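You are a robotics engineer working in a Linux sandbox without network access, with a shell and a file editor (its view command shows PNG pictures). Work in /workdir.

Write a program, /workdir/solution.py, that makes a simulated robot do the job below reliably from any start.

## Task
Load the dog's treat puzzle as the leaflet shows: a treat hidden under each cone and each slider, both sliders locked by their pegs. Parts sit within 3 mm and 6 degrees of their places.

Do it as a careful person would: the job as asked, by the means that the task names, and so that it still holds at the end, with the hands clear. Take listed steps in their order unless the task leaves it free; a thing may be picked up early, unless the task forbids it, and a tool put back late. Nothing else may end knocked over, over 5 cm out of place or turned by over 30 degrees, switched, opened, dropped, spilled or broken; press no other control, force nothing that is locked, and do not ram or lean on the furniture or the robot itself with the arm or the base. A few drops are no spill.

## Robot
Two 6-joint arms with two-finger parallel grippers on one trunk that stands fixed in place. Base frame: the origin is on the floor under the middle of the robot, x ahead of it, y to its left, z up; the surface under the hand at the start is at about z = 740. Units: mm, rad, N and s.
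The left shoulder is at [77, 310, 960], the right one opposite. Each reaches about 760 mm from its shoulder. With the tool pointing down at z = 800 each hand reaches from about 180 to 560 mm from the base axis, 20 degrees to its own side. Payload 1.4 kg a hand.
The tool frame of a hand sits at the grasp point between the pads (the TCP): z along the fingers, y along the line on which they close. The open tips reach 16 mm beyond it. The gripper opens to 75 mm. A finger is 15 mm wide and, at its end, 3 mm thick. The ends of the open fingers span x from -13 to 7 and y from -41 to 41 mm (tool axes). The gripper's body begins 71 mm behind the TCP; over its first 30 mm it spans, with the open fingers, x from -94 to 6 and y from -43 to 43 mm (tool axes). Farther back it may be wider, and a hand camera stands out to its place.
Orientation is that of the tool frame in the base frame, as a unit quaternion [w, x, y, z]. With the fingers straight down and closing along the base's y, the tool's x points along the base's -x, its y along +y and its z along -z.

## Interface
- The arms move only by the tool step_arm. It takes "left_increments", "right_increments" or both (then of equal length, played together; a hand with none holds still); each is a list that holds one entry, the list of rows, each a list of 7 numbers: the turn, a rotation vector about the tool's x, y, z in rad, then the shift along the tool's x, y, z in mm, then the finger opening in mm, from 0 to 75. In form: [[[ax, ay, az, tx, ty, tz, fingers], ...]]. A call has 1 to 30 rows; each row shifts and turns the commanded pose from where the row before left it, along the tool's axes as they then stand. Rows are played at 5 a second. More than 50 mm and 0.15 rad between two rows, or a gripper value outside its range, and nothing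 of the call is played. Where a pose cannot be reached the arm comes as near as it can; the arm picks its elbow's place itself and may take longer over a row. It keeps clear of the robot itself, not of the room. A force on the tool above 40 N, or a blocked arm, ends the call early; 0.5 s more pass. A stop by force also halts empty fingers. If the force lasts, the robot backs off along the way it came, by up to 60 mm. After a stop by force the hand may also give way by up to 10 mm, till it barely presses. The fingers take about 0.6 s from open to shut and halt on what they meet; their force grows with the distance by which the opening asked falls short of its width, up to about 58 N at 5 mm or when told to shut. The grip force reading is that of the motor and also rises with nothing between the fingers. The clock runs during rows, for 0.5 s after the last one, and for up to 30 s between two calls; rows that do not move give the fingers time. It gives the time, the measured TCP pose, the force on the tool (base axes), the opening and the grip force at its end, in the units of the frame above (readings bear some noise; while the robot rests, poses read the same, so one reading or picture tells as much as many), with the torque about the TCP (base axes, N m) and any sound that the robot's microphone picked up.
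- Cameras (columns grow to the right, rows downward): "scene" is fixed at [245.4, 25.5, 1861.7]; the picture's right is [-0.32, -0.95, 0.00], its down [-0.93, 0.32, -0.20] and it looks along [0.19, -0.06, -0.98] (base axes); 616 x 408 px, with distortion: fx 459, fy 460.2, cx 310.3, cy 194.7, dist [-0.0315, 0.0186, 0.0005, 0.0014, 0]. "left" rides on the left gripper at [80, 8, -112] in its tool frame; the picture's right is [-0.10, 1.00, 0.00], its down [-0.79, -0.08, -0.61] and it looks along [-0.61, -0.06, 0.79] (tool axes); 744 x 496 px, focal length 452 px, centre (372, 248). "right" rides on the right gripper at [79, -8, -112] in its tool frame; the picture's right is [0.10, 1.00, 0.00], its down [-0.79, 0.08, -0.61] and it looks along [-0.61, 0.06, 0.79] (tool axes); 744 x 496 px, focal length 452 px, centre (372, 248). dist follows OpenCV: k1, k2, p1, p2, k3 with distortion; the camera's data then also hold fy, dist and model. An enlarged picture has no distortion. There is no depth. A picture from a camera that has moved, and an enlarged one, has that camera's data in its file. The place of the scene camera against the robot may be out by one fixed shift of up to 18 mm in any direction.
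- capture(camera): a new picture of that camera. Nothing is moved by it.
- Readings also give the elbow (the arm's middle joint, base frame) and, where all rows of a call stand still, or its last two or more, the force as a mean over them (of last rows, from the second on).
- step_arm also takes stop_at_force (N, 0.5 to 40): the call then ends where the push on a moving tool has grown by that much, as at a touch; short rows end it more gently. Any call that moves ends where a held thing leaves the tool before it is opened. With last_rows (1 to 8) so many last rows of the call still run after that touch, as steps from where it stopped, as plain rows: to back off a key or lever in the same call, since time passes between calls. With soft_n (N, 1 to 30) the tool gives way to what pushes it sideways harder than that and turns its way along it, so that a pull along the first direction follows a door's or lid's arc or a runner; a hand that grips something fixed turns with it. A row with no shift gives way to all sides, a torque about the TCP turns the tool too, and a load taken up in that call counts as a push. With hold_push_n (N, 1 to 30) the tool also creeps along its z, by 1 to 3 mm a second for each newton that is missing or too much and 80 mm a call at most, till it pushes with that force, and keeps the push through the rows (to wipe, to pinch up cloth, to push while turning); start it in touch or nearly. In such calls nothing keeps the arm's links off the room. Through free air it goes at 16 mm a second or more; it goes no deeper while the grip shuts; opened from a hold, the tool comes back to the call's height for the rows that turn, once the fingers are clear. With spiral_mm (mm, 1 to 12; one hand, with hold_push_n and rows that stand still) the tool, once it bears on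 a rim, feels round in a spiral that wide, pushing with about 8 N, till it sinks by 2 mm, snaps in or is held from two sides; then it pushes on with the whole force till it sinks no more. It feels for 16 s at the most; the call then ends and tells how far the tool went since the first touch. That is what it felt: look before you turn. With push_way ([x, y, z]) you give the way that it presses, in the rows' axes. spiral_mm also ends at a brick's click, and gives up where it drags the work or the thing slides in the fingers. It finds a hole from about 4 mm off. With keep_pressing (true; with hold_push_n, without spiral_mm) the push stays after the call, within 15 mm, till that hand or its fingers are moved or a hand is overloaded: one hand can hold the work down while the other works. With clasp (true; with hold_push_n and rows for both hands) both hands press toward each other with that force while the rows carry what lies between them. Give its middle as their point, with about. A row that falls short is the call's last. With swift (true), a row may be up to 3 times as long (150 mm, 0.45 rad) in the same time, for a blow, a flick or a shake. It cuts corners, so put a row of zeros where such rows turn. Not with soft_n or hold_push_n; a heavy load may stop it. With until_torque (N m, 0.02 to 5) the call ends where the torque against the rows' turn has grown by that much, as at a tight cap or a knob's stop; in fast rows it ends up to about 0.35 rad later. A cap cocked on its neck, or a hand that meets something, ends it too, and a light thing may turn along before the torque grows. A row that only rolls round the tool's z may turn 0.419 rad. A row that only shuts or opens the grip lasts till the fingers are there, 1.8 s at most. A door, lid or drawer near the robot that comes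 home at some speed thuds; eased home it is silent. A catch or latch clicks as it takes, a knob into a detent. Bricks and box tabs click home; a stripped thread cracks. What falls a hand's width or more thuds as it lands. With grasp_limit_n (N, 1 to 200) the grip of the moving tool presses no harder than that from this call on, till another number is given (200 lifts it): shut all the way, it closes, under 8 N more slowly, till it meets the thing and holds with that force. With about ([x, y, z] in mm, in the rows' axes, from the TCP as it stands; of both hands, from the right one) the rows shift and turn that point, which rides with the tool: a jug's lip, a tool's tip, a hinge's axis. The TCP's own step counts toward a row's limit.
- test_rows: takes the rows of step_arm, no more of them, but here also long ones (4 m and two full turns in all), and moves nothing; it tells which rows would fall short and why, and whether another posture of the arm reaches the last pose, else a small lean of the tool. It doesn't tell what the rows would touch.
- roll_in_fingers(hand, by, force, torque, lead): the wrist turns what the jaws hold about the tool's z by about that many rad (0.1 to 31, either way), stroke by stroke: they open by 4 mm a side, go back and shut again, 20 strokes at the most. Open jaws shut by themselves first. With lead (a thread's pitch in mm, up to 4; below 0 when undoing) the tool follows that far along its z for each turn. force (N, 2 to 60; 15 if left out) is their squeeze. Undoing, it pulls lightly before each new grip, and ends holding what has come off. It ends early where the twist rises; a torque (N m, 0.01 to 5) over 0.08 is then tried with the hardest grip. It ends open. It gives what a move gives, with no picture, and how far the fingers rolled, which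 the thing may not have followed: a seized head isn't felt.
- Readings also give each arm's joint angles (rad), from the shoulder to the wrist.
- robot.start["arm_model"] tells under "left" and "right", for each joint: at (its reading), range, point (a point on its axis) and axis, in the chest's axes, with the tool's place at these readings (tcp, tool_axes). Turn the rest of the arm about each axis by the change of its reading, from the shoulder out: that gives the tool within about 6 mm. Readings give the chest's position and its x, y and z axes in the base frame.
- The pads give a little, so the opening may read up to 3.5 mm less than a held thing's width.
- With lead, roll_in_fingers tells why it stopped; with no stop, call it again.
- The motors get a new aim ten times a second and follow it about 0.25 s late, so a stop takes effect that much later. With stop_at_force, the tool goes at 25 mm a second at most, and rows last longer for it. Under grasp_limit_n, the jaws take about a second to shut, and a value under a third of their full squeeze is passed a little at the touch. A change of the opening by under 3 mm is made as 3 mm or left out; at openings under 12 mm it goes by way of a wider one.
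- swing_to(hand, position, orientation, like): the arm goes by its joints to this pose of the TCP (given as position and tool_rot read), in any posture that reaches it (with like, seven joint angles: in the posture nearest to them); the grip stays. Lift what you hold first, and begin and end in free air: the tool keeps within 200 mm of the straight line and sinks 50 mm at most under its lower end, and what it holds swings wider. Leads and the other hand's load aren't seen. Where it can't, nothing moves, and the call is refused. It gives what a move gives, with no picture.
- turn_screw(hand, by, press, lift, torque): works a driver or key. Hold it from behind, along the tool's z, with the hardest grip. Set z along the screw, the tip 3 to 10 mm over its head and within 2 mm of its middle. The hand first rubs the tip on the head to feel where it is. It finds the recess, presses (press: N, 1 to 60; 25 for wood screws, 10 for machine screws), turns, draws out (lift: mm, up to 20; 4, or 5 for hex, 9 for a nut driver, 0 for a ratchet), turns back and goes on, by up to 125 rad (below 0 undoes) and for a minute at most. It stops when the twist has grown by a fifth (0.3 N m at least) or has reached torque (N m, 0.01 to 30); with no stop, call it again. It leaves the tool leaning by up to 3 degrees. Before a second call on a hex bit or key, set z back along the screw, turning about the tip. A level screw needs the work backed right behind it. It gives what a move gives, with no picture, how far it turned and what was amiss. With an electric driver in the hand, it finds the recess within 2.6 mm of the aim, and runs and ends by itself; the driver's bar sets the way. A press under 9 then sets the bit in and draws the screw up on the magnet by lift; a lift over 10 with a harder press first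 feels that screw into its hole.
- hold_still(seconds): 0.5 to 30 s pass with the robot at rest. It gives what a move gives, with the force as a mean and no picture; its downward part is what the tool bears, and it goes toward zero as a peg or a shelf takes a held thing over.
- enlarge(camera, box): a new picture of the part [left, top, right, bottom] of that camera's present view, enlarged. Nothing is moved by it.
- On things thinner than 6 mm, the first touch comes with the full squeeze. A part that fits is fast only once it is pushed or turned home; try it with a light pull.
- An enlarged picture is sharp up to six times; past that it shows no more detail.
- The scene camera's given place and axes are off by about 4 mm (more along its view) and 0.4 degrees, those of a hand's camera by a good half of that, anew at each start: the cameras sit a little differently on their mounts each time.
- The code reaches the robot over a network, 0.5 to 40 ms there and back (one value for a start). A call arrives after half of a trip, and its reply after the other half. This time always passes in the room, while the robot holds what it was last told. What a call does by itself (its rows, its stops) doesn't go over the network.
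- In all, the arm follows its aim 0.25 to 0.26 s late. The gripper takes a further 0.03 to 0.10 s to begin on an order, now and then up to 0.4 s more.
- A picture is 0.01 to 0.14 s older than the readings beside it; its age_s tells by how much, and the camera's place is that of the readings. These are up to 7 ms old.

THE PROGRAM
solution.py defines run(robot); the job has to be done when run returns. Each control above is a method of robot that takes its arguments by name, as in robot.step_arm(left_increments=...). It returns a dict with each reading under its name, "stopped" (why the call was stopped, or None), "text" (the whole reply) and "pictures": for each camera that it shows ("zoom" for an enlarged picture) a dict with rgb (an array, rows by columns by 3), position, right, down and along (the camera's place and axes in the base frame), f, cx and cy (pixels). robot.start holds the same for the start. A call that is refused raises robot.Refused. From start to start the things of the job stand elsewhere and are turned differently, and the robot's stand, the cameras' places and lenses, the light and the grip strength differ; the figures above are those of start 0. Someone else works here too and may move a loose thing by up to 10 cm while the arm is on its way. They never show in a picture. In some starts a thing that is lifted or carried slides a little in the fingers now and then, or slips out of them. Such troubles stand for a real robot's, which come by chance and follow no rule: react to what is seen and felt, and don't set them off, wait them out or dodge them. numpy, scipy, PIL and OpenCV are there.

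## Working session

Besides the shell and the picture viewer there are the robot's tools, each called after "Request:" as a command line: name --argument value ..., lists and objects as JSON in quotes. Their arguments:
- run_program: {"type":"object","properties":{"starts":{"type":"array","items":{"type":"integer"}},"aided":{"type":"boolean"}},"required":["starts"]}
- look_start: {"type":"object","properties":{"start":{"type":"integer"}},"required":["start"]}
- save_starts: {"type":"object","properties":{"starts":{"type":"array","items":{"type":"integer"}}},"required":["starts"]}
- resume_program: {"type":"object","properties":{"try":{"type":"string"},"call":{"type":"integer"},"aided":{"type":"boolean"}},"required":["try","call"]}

Start 0 reads:
time_s: 0.0
left_position: [263.8, 454.1, 1002.8]
left_tool_rot: [-0.001, -0.001, 1.0, 0.004]
left_contact_force: [0.3, 0.1, 0.5]
left_wrist_torque: [0.01, 0.01, 0.01]
left_width: 74.9
left_grasp_force: 0.1
left_joint angles: [-0.553, 0.073, 0.0, 1.66, 1.405, 1.578, -0.552]
left_elbow: [94.0, 321.0, 1222.9]
right_position: [255.6, -467.9, 967.4]
right_tool_rot: [-0.001, 0.002, 1.0, -0.005]
right_contact_force: [-0.2, 0.0, 0.4]
right_wrist_torque: [0.0, -0.03, 0.01]
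right_width: 74.9
right_grasp_force: 0.1
right_joint angles: [-0.606, 0.077, 0.0, 1.798, 1.265, 1.581, -0.602]
right_elbow: [92.9, -323.0, 1222.9]
chest position: [-0.1, -0.2, 960.0]
chest axes: [[1.0, -0.0002, 0.0], [0.0002, 1.0, 0.0], [0.0, 0.0, 1.0]]
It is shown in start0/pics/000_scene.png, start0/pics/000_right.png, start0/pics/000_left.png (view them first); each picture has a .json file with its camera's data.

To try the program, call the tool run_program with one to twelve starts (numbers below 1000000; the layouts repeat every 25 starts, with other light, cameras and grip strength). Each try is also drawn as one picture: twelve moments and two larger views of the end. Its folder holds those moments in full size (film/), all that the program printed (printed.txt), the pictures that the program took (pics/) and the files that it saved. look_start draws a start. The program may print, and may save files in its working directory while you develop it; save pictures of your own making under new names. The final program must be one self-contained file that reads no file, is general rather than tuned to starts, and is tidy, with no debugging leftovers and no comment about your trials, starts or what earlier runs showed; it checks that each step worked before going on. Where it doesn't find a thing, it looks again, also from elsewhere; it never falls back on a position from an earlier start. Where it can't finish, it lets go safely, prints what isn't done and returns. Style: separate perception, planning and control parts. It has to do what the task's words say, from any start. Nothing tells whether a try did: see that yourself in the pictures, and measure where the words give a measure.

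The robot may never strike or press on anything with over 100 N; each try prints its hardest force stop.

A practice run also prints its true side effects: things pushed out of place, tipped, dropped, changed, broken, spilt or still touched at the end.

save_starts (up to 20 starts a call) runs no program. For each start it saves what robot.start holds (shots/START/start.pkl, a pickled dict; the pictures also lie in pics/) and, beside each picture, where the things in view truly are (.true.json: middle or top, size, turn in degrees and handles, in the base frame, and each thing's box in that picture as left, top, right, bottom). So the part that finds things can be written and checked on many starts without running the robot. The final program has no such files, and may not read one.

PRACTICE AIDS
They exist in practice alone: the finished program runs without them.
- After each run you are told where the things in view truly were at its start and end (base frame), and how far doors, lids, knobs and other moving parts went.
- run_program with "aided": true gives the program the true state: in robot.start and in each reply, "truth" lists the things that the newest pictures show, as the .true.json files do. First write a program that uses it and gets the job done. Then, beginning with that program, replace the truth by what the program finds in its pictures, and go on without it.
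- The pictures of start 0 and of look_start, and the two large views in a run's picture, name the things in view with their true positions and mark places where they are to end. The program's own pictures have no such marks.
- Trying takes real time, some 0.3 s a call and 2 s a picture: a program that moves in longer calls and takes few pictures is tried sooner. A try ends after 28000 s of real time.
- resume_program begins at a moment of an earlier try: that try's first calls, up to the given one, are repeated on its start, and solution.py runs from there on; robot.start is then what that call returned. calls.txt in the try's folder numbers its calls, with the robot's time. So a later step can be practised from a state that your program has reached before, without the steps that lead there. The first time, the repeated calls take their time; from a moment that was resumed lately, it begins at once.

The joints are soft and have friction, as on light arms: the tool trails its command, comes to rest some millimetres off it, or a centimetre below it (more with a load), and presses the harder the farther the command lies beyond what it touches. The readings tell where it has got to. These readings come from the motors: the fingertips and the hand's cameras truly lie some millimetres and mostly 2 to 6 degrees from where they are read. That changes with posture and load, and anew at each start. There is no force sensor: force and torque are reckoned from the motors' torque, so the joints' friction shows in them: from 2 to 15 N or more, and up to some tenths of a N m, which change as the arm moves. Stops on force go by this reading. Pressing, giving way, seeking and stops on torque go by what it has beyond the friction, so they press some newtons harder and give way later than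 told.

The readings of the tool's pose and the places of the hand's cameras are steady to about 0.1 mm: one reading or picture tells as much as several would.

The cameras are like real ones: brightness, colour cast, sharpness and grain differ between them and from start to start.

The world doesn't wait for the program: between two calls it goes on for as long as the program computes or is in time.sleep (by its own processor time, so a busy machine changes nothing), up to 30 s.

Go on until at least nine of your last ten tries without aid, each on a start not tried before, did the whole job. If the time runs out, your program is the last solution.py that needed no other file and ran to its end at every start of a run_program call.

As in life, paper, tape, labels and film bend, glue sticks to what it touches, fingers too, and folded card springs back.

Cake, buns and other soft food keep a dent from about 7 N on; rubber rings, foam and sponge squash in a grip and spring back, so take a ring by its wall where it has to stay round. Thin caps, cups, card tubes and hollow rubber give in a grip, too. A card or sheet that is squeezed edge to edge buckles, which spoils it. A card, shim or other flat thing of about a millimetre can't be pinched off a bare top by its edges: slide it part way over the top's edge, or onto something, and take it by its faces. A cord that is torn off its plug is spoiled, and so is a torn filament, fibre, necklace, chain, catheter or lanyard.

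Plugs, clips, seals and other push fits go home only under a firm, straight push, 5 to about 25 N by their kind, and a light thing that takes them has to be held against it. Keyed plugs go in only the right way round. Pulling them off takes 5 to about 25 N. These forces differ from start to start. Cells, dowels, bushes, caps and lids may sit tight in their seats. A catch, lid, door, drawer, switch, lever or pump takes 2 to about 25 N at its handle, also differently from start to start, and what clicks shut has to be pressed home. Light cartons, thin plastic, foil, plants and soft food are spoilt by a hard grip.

```bash
cd /workdir; ls -laR . | head -50; for f in start0/pics/*.json; do echo $f; cat $f; echo; done; nproc; python3 -c "import numpy, scipy, cv2, PIL; print(numpy.__version__, scipy.__version__, cv2.__version__, PIL.__version__)"; python3 --version; pip list 2>/dev/null
```

```text
.:
total 16
drwxr-xr-x  4 agent agent 4096 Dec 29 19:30 .
drwxr-xr-x 22 root  root  4096 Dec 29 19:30 ..
drwxr-xr-x  2 agent agent 4096 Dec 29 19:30 pics
drwxr-xr-x  3 agent agent 4096 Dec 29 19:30 start0

./pics:
total 8
drwxr-xr-x 2 agent agent 4096 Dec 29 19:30 .
drwxr-xr-x 4 agent agent 4096 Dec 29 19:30 ..

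./start0:
total 12
drwxr-xr-x 3 agent agent 4096 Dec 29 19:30 .
drwxr-xr-x 4 agent agent 4096 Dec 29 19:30 ..
drwxr-xr-x 2 agent agent 4096 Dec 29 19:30 pics

./start0/pics:
total 1352
drwxr-xr-x 2 agent agent   4096 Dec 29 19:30 .
drwxr-xr-x 3 agent agent   4096 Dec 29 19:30 ..
-rw-r--r-- 1 agent agent    195 Jan  1  1970 000_left.json
-rw-r--r-- 1 agent agent 445685 Jan  1  1970 000_left.png
-rw-r--r-- 1 agent agent    198 Jan  1  1970 000_right.json
-rw-r--r-- 1 agent agent 521686 Jan  1  1970 000_right.png
-rw-r--r-- 1 agent agent    273 Jan  1  1970 000_scene.json
-rw-r--r-- 1 agent agent 391626 Jan  1  1970 000_scene.png
start0/pics/000_left.json
{"position": [184.0, 461.5, 1114.8], "right": [0.095, 0.9955, 0.0086], "down": [0.7876, -0.0805, 0.6109], "along": [0.6088, -0.0513, -0.7916], "f": 452.2, "cx": 372.0, "cy": 248.0, "age_s": 0.13}
start0/pics/000_right.json
{"position": [176.9, -475.2, 1079.7], "right": [-0.0952, 0.9954, -0.0095], "down": [0.7887, 0.0812, 0.6095], "along": [0.6074, 0.0506, -0.7927], "f": 452.2, "cx": 372.0, "cy": 248.0, "age_s": 0.129}
start0/pics/000_scene.json
{"position": [245.4, 25.5, 1861.7], "right": [-0.322, -0.9467, 0.0], "down": [-0.9274, 0.3154, -0.2012], "along": [0.1905, -0.0648, -0.9796], "f": 459.0, "cx": 310.3, "cy": 194.7, "fy": 460.2, "dist": [-0.0315, 0.0186, 0.0005, 0.0014, 0], "model": "radial", "age_s": 0.126}
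2
2.3.5 1.16.1 4.12.0 12.3.0
Python 3.13.15
```

View /workdir/start0/pics/000_scene.png

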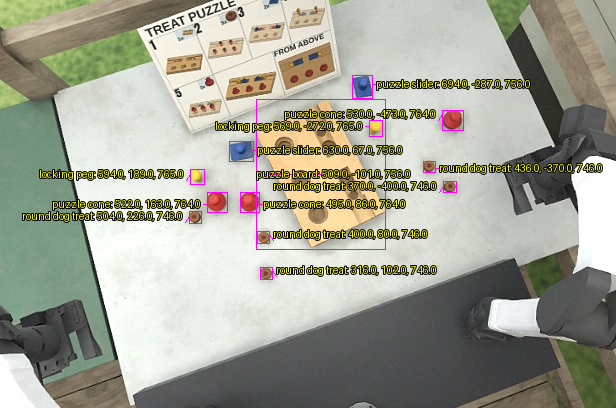

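View /workdir/start0/pics/000_right.png

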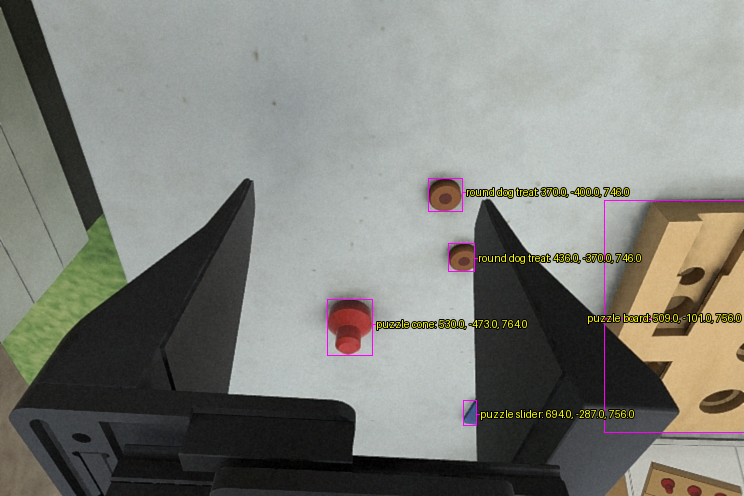

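View /workdir/start0/pics/000_left.png

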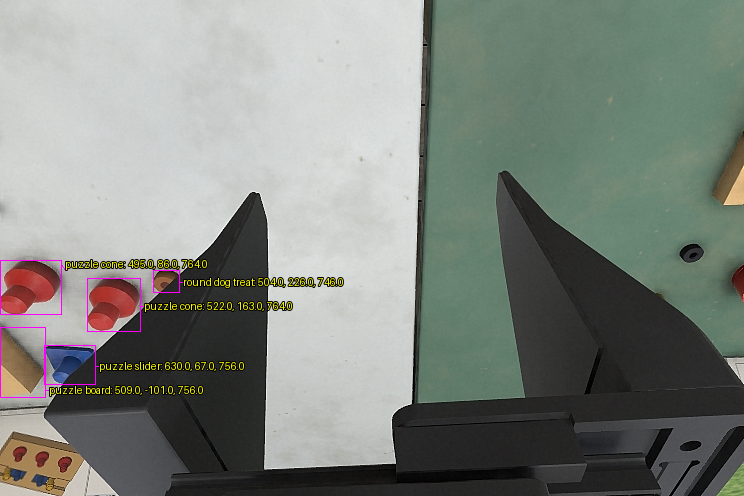

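Request:
save_starts --starts '[0,1,2,3,4,5,6,7,8,9,10,11]'

```text
shots/0: start.pkl, pics/000_scene.true.json, pics/000_right.true.json, pics/000_left.true.json
shots/1: start.pkl, pics/000_scene.true.json, pics/000_right.true.json, pics/000_left.true.json
shots/2: start.pkl, pics/000_scene.true.json, pics/000_right.true.json, pics/000_left.true.json
shots/3: start.pkl, pics/000_scene.true.json, pics/000_right.true.json, pics/000_left.true.json
shots/4: start.pkl, pics/000_scene.true.json, pics/000_right.true.json, pics/000_left.true.json
shots/5: start.pkl, pics/000_scene.true.json, pics/000_right.true.json, pics/000_left.true.json
shots/6: start.pkl, pics/000_scene.true.json, pics/000_right.true.json, pics/000_left.true.json
shots/7: start.pkl, pics/000_scene.true.json, pics/000_right.true.json, pics/000_left.true.json
shots/8: start.pkl, pics/000_scene.true.json, pics/000_right.true.json, pics/000_left.true.json
shots/9: start.pkl, pics/000_scene.true.json, pics/000_right.true.json, pics/000_left.true.json
shots/10: start.pkl, pics/000_scene.true.json, pics/000_right.true.json, pics/000_left.true.json
shots/11: start.pkl, pics/000_scene.true.json, pics/000_right.true.json, pics/000_left.true.json
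```

```bash
cd /workdir; cat > solution.py <<'EOF'
import numpy as np, pickle
def run(robot):
    s = robot.start
    print({k:(v if k not in('pictures',) else list(v)) for k,v in s.items()})
    r = robot.enlarge(camera="scene", box=[130,0,350,140])
    print(r['text'])
    r = robot.enlarge(camera="scene", box=[140,20,250,130])
    r = robot.enlarge(camera="scene", box=[230,0,340,110])
    r = robot.enlarge(camera="scene", box=[245,90,400,255])
    print({k:(v if k!='rgb' else v.shape) for k,v in r['pictures']['zoom'].items()})
    r = robot.enlarge(camera="scene", box=[180,130,290,240])
    print(dir(robot))
EOF
```

```text
(no output)
```

Request:
run_program --starts '[0]' --aided true

```text
start 0: the program ran to its end; ended at 0 s after 5 calls; force stops 0; side effects: none; picture: runs/002_start0/film.png
truly, at the start (base frame, mm): puzzle board middle [509.0, -101.0, 756.0], turned -173.0 degrees; round dog treat middle [400.0, 80.0, 746.0], turned 7.0 degrees; round dog treat middle [316.0, 102.0, 746.0], turned 156.0 degrees; round dog treat middle [504.0, 226.0, 746.0], turned 102.0 degrees; round dog treat middle [436.0, -370.0, 746.0], turned 73.0 degrees; round dog treat middle [370.0, -400.0, 746.0], turned 121.0 degrees; puzzle cone middle [495.0, 86.0, 764.0], turned 66.0 degrees; puzzle cone middle [522.0, 163.0, 764.0], turned -75.0 degrees; puzzle cone middle [530.0, -473.0, 764.0], turned 51.0 degrees; puzzle slider middle [630.0, 67.0, 756.0], turned -99.0 degrees; locking peg middle [594.0, 189.0, 765.0], turned -15.0 degrees; puzzle slider middle [694.0, -287.0, 756.0], turned -8.0 degrees; locking peg middle [569.0, -272.0, 765.0], turned -97.0 degrees
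truly, at the end (base frame, mm): puzzle board middle [509.0, -101.0, 756.0], turned -173.0 degrees; round dog treat middle [400.0, 80.0, 746.0], turned 7.0 degrees; round dog treat middle [316.0, 102.0, 746.0], turned 156.0 degrees; round dog treat middle [504.0, 226.0, 746.0], turned 102.0 degrees; round dog treat middle [436.0, -370.0, 746.0], turned 73.0 degrees; round dog treat middle [370.0, -400.0, 746.0], turned 121.0 degrees; puzzle cone middle [495.0, 86.0, 764.0], turned 66.0 degrees; puzzle cone middle [522.0, 163.0, 764.0], turned -75.0 degrees; puzzle cone middle [530.0, -473.0, 764.0], turned 51.0 degrees; puzzle slider middle [630.0, 67.0, 756.0], turned -99.0 degrees; locking peg middle [594.0, 189.0, 765.0], turned -15.0 degrees; puzzle slider middle [694.0, -287.0, 756.0], turned -8.0 degrees; locking peg middle [569.0, -272.0, 765.0], turned -97.0 degrees
0, 33.0], 'yaw': -8.0, 'tilt': 0, 'foot_top_z': [740.0, 773.0]}, {'name': 'locking peg', 'centre': [569.0, -272.0, 765.0], 'size': [28.0, 28.0, 51.0], 'yaw': -97.0, 'tilt': 0, 'foot_top_z': [740.0, 791.0]}], 'pictures': ['scene', 'right', 'left'], 'arm_model': {'left': {'at': [-0.55257, 0.074, 0.0, 1.65981, 1.40412, 1.57848, -0.55065], 'range': [[-2.58309, 3.01942], [-1.53589, 2.05949], [0.0, 0.0], [0.03491, 3.05433], [-1.53589, 1.53589], [0.03491, 3.10669], [-2.05949, 2.05949]], 'point': [[60.0, 300.0, -40.9], [77.0, 310.5, 0.0], [77.0, 310.5, 0.0], [93.6, 320.7, 263.3], [307.7, 452.7, 282.7], [341.5, 473.6, 208.9], [307.9, 453.2, 173.4]], 'axis': [[0.0, 0.0, -1.0], [-0.5249, 0.8512, 0.0], [0.0, 0.0, 0.0], [-0.5249, 0.8512, 0.0], [-0.5249, 0.8512, 0.0], [0.8512, 0.5249, 0.0036], [0.001, -0.0084, 1.0]], 'slides': [False, False, False, False, False, False, False], 'tcp': [263.8, 454.2, 42.5], 'tool_axes':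 [[-1.0, -0.0019, 0.001], [-0.0019, 1.0, 0.0084], [-0.001, 0.0084, -1.0]]}, 'right': {'at': [-0.60545, 0.07592, 0.0, 1.79699, 1.26519, 1.58057, -0.60231], 'range': [[-2.58309, 3.01942], [-1.53589, 2.05949], [0.0, 0.0], [0.03491, 3.05433], [-1.53589, 1.53589], [0.03491, 3.10669], [-2.05949, 2.05949]], 'point': [[60.0, -300.0, -40.9], [76.5, -311.4, 0.0], [76.5, -311.4, 0.0], [92.9, -322.8, 263.2], [299.9, -466.1, 247.6], [332.6, -488.7, 173.8], [300.0, -466.6, 138.3]], 'axis': [[0.0, 0.0, 1.0], [0.5692, 0.8222, 0.0], [0.0, 0.0, 0.0], [0.5692, 0.8222, 0.0], [0.5692, 0.8222, 0.0], [-0.8222, 0.5692, -0.0035], [-0.0026, -0.01, -0.9999]], 'slides': [False, False, False, False, False, False, False], 'tcp': [255.7, -467.7, 7.4], 'tool_axes': [[-1.0, 0.0033, 0.0026], [0.0033, 0.9999, -0.01], [-0.0026, -0.01, -0.9999]]}}}
2.77 times; it has an f, cx and cy of its own
{'position': array([ 245.4,   25.5, 1861.7]), 'right': array([-0.322 , -0.9467,  0.    ]), 'down': array([-0.9274,  0.3154, -0.2012]), 'along': array([ 0.1905, -0.0648, -0.9796]), 'f': 1143.1, 'cx': 277.7, 'cy': 260.7, 'age_s': 0.14, 'rgb': (411, 616, 3)}
['Refused', '__class__', '__delattr__', '__dict__', '__dir__', '__doc__', '__eq__', '__firstlineno__', '__format__', '__ge__', '__getattr__', '__getattribute__', '__getstate__', '__gt__', '__hash__', '__init__', '__init_subclass__', '__le__', '__lt__', '__module__', '__ne__', '__new__', '__reduce__', '__reduce_ex__', '__repr__', '__setattr__', '__sizeof__', '__static_attributes__', '__str__', '__subclasshook__', '__weakref__', '_answer', '_n', 'start']
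```

```bash
cd /workdir; ls -R runs/002_start0; cat runs/002_start0/printed.txt | head -c 6000; echo; cat runs/002_start0/calls.txt; cat shots/0/pics/000_scene.true.json
```

```text
runs/002_start0:
calls.txt
film
film.png
pics
printed.txt
solution.py

runs/002_start0/film:
00_0s.png
01_0s.png
02_0s.png
03_0s.png
04_0s.png
05_0s.png
06_0s.png
07_0s.png
08_0s.png
09_0s.png
10_0s.png
11_0s.png

runs/002_start0/pics:
000_left.json
000_left.png
000_right.json
000_right.png
000_scene.json
000_scene.png
001_zoom.json
001_zoom.png
002_zoom.json
002_zoom.png
003_zoom.json
003_zoom.png
004_zoom.json
004_zoom.png
005_zoom.json
005_zoom.png
{'stopped': None, 'text': 'time_s: 0.0\nleft_position: [263.8, 454.1, 1002.8]\nleft_tool_rot: [-0.001, -0.001, 1.0, 0.004]\nleft_contact_force: [0.3, 0.1, 0.5]\nleft_wrist_torque: [0.01, 0.01, 0.01]\nleft_width: 74.9\nleft_grasp_force: 0.1\nleft_joint angles: [-0.553, 0.073, 0.0, 1.66, 1.405, 1.578, -0.552]\nleft_elbow: [94.0, 321.0, 1222.9]\nright_position: [255.6, -467.9, 967.4]\nright_tool_rot: [-0.001, 0.002, 1.0, -0.005]\nright_contact_force: [-0.2, 0.0, 0.4]\nright_wrist_torque: [0.0, -0.03, 0.01]\nright_width: 74.9\nright_grasp_force: 0.1\nright_joint angles: [-0.606, 0.077, 0.0, 1.798, 1.265, 1.581, -0.602]\nright_elbow: [92.9, -323.0, 1222.9]\nchest position: [-0.1, -0.2, 960.0]\nchest axes: [[1.0, -0.0002, 0.0], [0.0002, 1.0, 0.0], [0.0, 0.0, 1.0]]', 'time_s': 0.0, 'left_position': [263.8, 454.1, 1002.8], 'left_tool_rot': [-0.001, -0.001, 1.0, 0.004], 'left_contact_force': [0.3, 0.1, 0.5], 'left_wrist_torque': [0.01, 0.01, 0.01], 'left_width': 74.9, 'left_grasp_force': 0.1, 'left_joint angles': [-0.553, 0.073, 0.0, 1.66, 1.405, 1.578, -0.552], 'left_elbow': [94.0, 321.0, 1222.9], 'right_position': [255.6, -467.9, 967.4], 'right_tool_rot':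 [-0.001, 0.002, 1.0, -0.005], 'right_contact_force': [-0.2, 0.0, 0.4], 'right_wrist_torque': [0.0, -0.03, 0.01], 'right_width': 74.9, 'right_grasp_force': 0.1, 'right_joint angles': [-0.606, 0.077, 0.0, 1.798, 1.265, 1.581, -0.602], 'right_elbow': [92.9, -323.0, 1222.9], 'chest position': [-0.1, -0.2, 960.0], 'chest axes': [[1.0, -0.0002, 0.0], [0.0002, 1.0, 0.0], [0.0, 0.0, 1.0]], 'truth': [{'name': 'puzzle board', 'centre': [509.0, -101.0, 756.0], 'size': [320.0, 200.0, 33.0], 'yaw': -173.0, 'tilt': 0, 'foot_top_z': [740.0, 773.0]}, {'name': 'round dog treat', 'centre': [400.0, 80.0, 746.0], 'size': [28.0, 28.0, 12.0], 'yaw': 7.0, 'tilt': 0, 'foot_top_z': [740.0, 752.0]}, {'name': 'round dog treat', 'centre': [316.0, 102.0, 746.0], 'size': [28.0, 28.0, 12.0], 'yaw': 156.0, 'tilt': 0, 'foot_top_z': [740.0, 752.0]}, {'name': 'round dog treat', 'centre': [504.0, 226.0, 746.0], 'size': [28.0, 28.0, 12.0], 'yaw': 102.0, 'tilt': 0, 'foot_top_z': [740.0, 752.0]}, {'name': 'round dog treat', 'centre': [436.0, -370.0, 746.0], 'size': [28.0, 28.0, 12.0], 'yaw': 73.0, 'tilt': 0, 'foot_top_z': [740.0, 752.0]}, {'name': 'round dog treat', 'centre': [370.0, -400.0, 746.0], 'size': [28.0, 28.0, 12.0], 'yaw': 121.0, 'tilt': 0, 'foot_top_z': [740.0, 752.0]}, {'name': 'puzzle cone', 'centre': [495.0, 86.0, 764.0], 'size': [48.0, 48.0, 48.0], 'yaw': 66.0, 'tilt': 0, 'foot_top_z': [740.0, 788.0]}, {'name': 'puzzle cone', 'centre': [522.0, 163.0, 764.0], 'size': [48.0, 48.0, 48.0], 'yaw': -75.0, 'tilt': 0, 'foot_top_z': [740.0, 788.0]}, {'name': 'puzzle cone', 'centre': [530.0, -473.0, 764.0], 'size': [48.0, 48.0, 48.0], 'yaw': 51.0, 'tilt': 0, 'foot_top_z': [740.0, 788.0]}, {'name': 'puzzle slider', 'centre': [630.0, 67.0, 756.0], 'size': [56.0, 44.0, 33.0], 'yaw': -99.0, 'tilt': 0, 'foot_top_z':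 [740.0, 773.0]}, {'name': 'locking peg', 'centre': [594.0, 189.0, 765.0], 'size': [28.0, 28.0, 51.0], 'yaw': -15.0, 'tilt': 0, 'foot_top_z': [740.0, 791.0]}, {'name': 'puzzle slider', 'centre': [694.0, -287.0, 756.0], 'size': [56.0, 44.0, 33.0], 'yaw': -8.0, 'tilt': 0, 'foot_top_z': [740.0, 773.0]}, {'name': 'locking peg', 'centre': [569.0, -272.0, 765.0], 'size': [28.0, 28.0, 51.0], 'yaw': -97.0, 'tilt': 0, 'foot_top_z': [740.0, 791.0]}], 'pictures': ['scene', 'right', 'left'], 'arm_model': {'left': {'at': [-0.55257, 0.074, 0.0, 1.65981, 1.40412, 1.57848, -0.55065], 'range': [[-2.58309, 3.01942], [-1.53589, 2.05949], [0.0, 0.0], [0.03491, 3.05433], [-1.53589, 1.53589], [0.03491, 3.10669], [-2.05949, 2.05949]], 'point': [[60.0, 300.0, -40.9], [77.0, 310.5, 0.0], [77.0, 310.5, 0.0], [93.6, 320.7, 263.3], [307.7, 452.7, 282.7], [341.5, 473.6, 208.9], [307.9, 453.2, 173.4]], 'axis': [[0.0, 0.0, -1.0], [-0.5249, 0.8512, 0.0], [0.0, 0.0, 0.0], [-0.5249, 0.8512, 0.0], [-0.5249, 0.8512, 0.0], [0.8512, 0.5249, 0.0036], [0.001, -0.0084, 1.0]], 'slides': [False, False, False, False, False, False, False], 'tcp': [263.8, 454.2, 42.5], 'tool_axes': [[-1.0, -0.0019, 0.001], [-0.0019, 1.0, 0.0084], [-0.001, 0.0084, -1.0]]}, 'right': {'at': [-0.60545, 0.07592, 0.0, 1.79699, 1.26519, 1.58057, -0.60231], 'range': [[-2.58309, 3.01942], [-1.53589, 2.05949], [0.0, 0.0], [0.03491, 3.05433], [-1.53589, 1.53589], [0.03491, 3.10669], [-2.05949, 2.05949]], 'point': [[60.0, -300.0, -40.9], [76.5, -311.4, 0.0], [76.5, -311.4, 0.0], [92.9, -322.8, 263.2], [299.9, -466.1, 247.6], [332.6, -488.7, 173.8], [300.0, -466.6, 138.3]], 'axis': [[0.0, 0.0, 1.0], [0.5692, 0.8222, 0.0], [0.0, 0.0, 0.0], [0.5692, 0.8222, 0.0], [0.5692, 0.8222, 0.0], [-0.8222, 0.5692, -0.0035], [-0.0026, -0.01, -0.9999]], 'slides':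 [False, False, False, False, False, False, False], 'tcp': [255.7, -467.7, 7.4], 'tool_axes': [[-1.0, 0.0033, 0.0026], [0.0033, 0.9999, -0.01], [-0.0026, -0.01, -0.9999]]}}}
2.77 times; it has an f, cx and cy of its own
{'position': array([ 245.4,   25.5, 1861.7]), 'right': array([-0.322 , -0.9467,  0.    ]), 'down': array([-0.9274,  0.3154, -0.2012]), 'along': array([ 0.1905, -0.0648, -0.9796]), 'f': 1143.1, 'cx': 277.7, 'cy': 260.7, 'age_s': 0.14, 'rgb': (411, 616, 3)}
['Refused', '__class__', '__delattr__', '__dict__', '__dir__', '__doc__', '__eq__', '__firstlineno__', '__format__', '__ge__', '__getattr__', '__getattribute__', '__getstate__', '__gt__', '__hash__', '__init__', '__init_subclass__', '__le__', '__lt__', '__module__', '__ne__', '__new__', '__reduce__', '__reduce_ex__', '__repr__', '__setattr__', '__sizeof__', '__static_attributes__', '__str__', '__subclasshook__', '__weakref__', '_answer', '_n', 'start']

1 0.1 s enlarge
2 0.1 s enlarge
3 0.1 s enlarge
4 0.1 s enlarge
5 0.1 s enlarge
{"time_s": 0.0, "things": [{"name": "puzzle board", "centre": [509.0, -101.0, 756.0], "size": [320.0, 200.0, 33.0], "yaw": -173.0, "tilt": 0, "foot_top_z": [740.0, 773.0], "box": [256, 99, 385, 249]}, {"name": "round dog treat", "centre": [400.0, 80.0, 746.0], "size": [28.0, 28.0, 12.0], "yaw": 7.0, "tilt": 0, "foot_top_z": [740.0, 752.0], "box": [257, 231, 269, 243]}, {"name": "round dog treat", "centre": [316.0, 102.0, 746.0], "size": [28.0, 28.0, 12.0], "yaw": 156.0, "tilt": 0, "foot_top_z": [740.0, 752.0], "box": [260, 267, 272, 279]}, {"name": "round dog treat", "centre": [504.0, 226.0, 746.0], "size": [28.0, 28.0, 12.0], "yaw": 102.0, "tilt": 0, "foot_top_z": [740.0, 752.0], "box": [189, 211, 201, 223]}, {"name": "round dog treat", "centre": [436.0, -370.0, 746.0], "size":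 [28.0, 28.0, 12.0], "yaw": 73.0, "tilt": 0, "foot_top_z": [740.0, 752.0], "box": [423, 161, 435, 172]}, {"name": "round dog treat", "centre": [370.0, -400.0, 746.0], "size": [28.0, 28.0, 12.0], "yaw": 121.0, "tilt": 0, "foot_top_z": [740.0, 752.0], "box": [443, 181, 456, 192]}, {"name": "puzzle cone", "centre": [495.0, 86.0, 764.0], "size": [48.0, 48.0, 48.0], "yaw": 66.0, "tilt": 0, "foot_top_z": [740.0, 788.0], "box": [240, 192, 259, 212]}, {"name": "puzzle cone", "centre": [522.0, 163.0, 764.0], "size": [48.0, 48.0, 48.0], "yaw": -75.0, "tilt": 0, "foot_top_z": [740.0, 788.0], "box": [207, 192, 227, 212]}, {"name": "puzzle cone", "centre": [530.0, -473.0, 764.0], "size": [48.0, 48.0, 48.0], "yaw": 51.0, "tilt": 0, "foot_top_z": [740.0, 788.0], "box": [442, 110, 463, 130]}, {"name": "puzzle slider", "centre": [630.0, 67.0, 756.0], "size": [56.0, 44.0, 33.0], "yaw": -99.0, "tilt": 0, "foot_top_z": [740.0, 773.0], "box": [229, 141, 253, 161]}, {"name": "locking peg", "centre": [594.0, 189.0, 765.0], "size": [28.0, 28.0, 51.0], "yaw": -15.0, "tilt": 0, "foot_top_z": [740.0, 791.0], "box": [190, 169, 204, 184]}, {"name": "puzzle slider", "centre": [694.0, -287.0, 756.0], "size": [56.0, 44.0, 33.0], "yaw": -8.0, "tilt": 0, "foot_top_z": [740.0, 773.0], "box": [352, 75, 372, 98]}, {"name": "locking peg", "centre": [569.0, -272.0, 765.0], "size": [28.0, 28.0, 51.0], "yaw": -97.0, "tilt": 0, "foot_top_z": [740.0, 791.0], "box": [369, 120, 382, 136]}]}
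```

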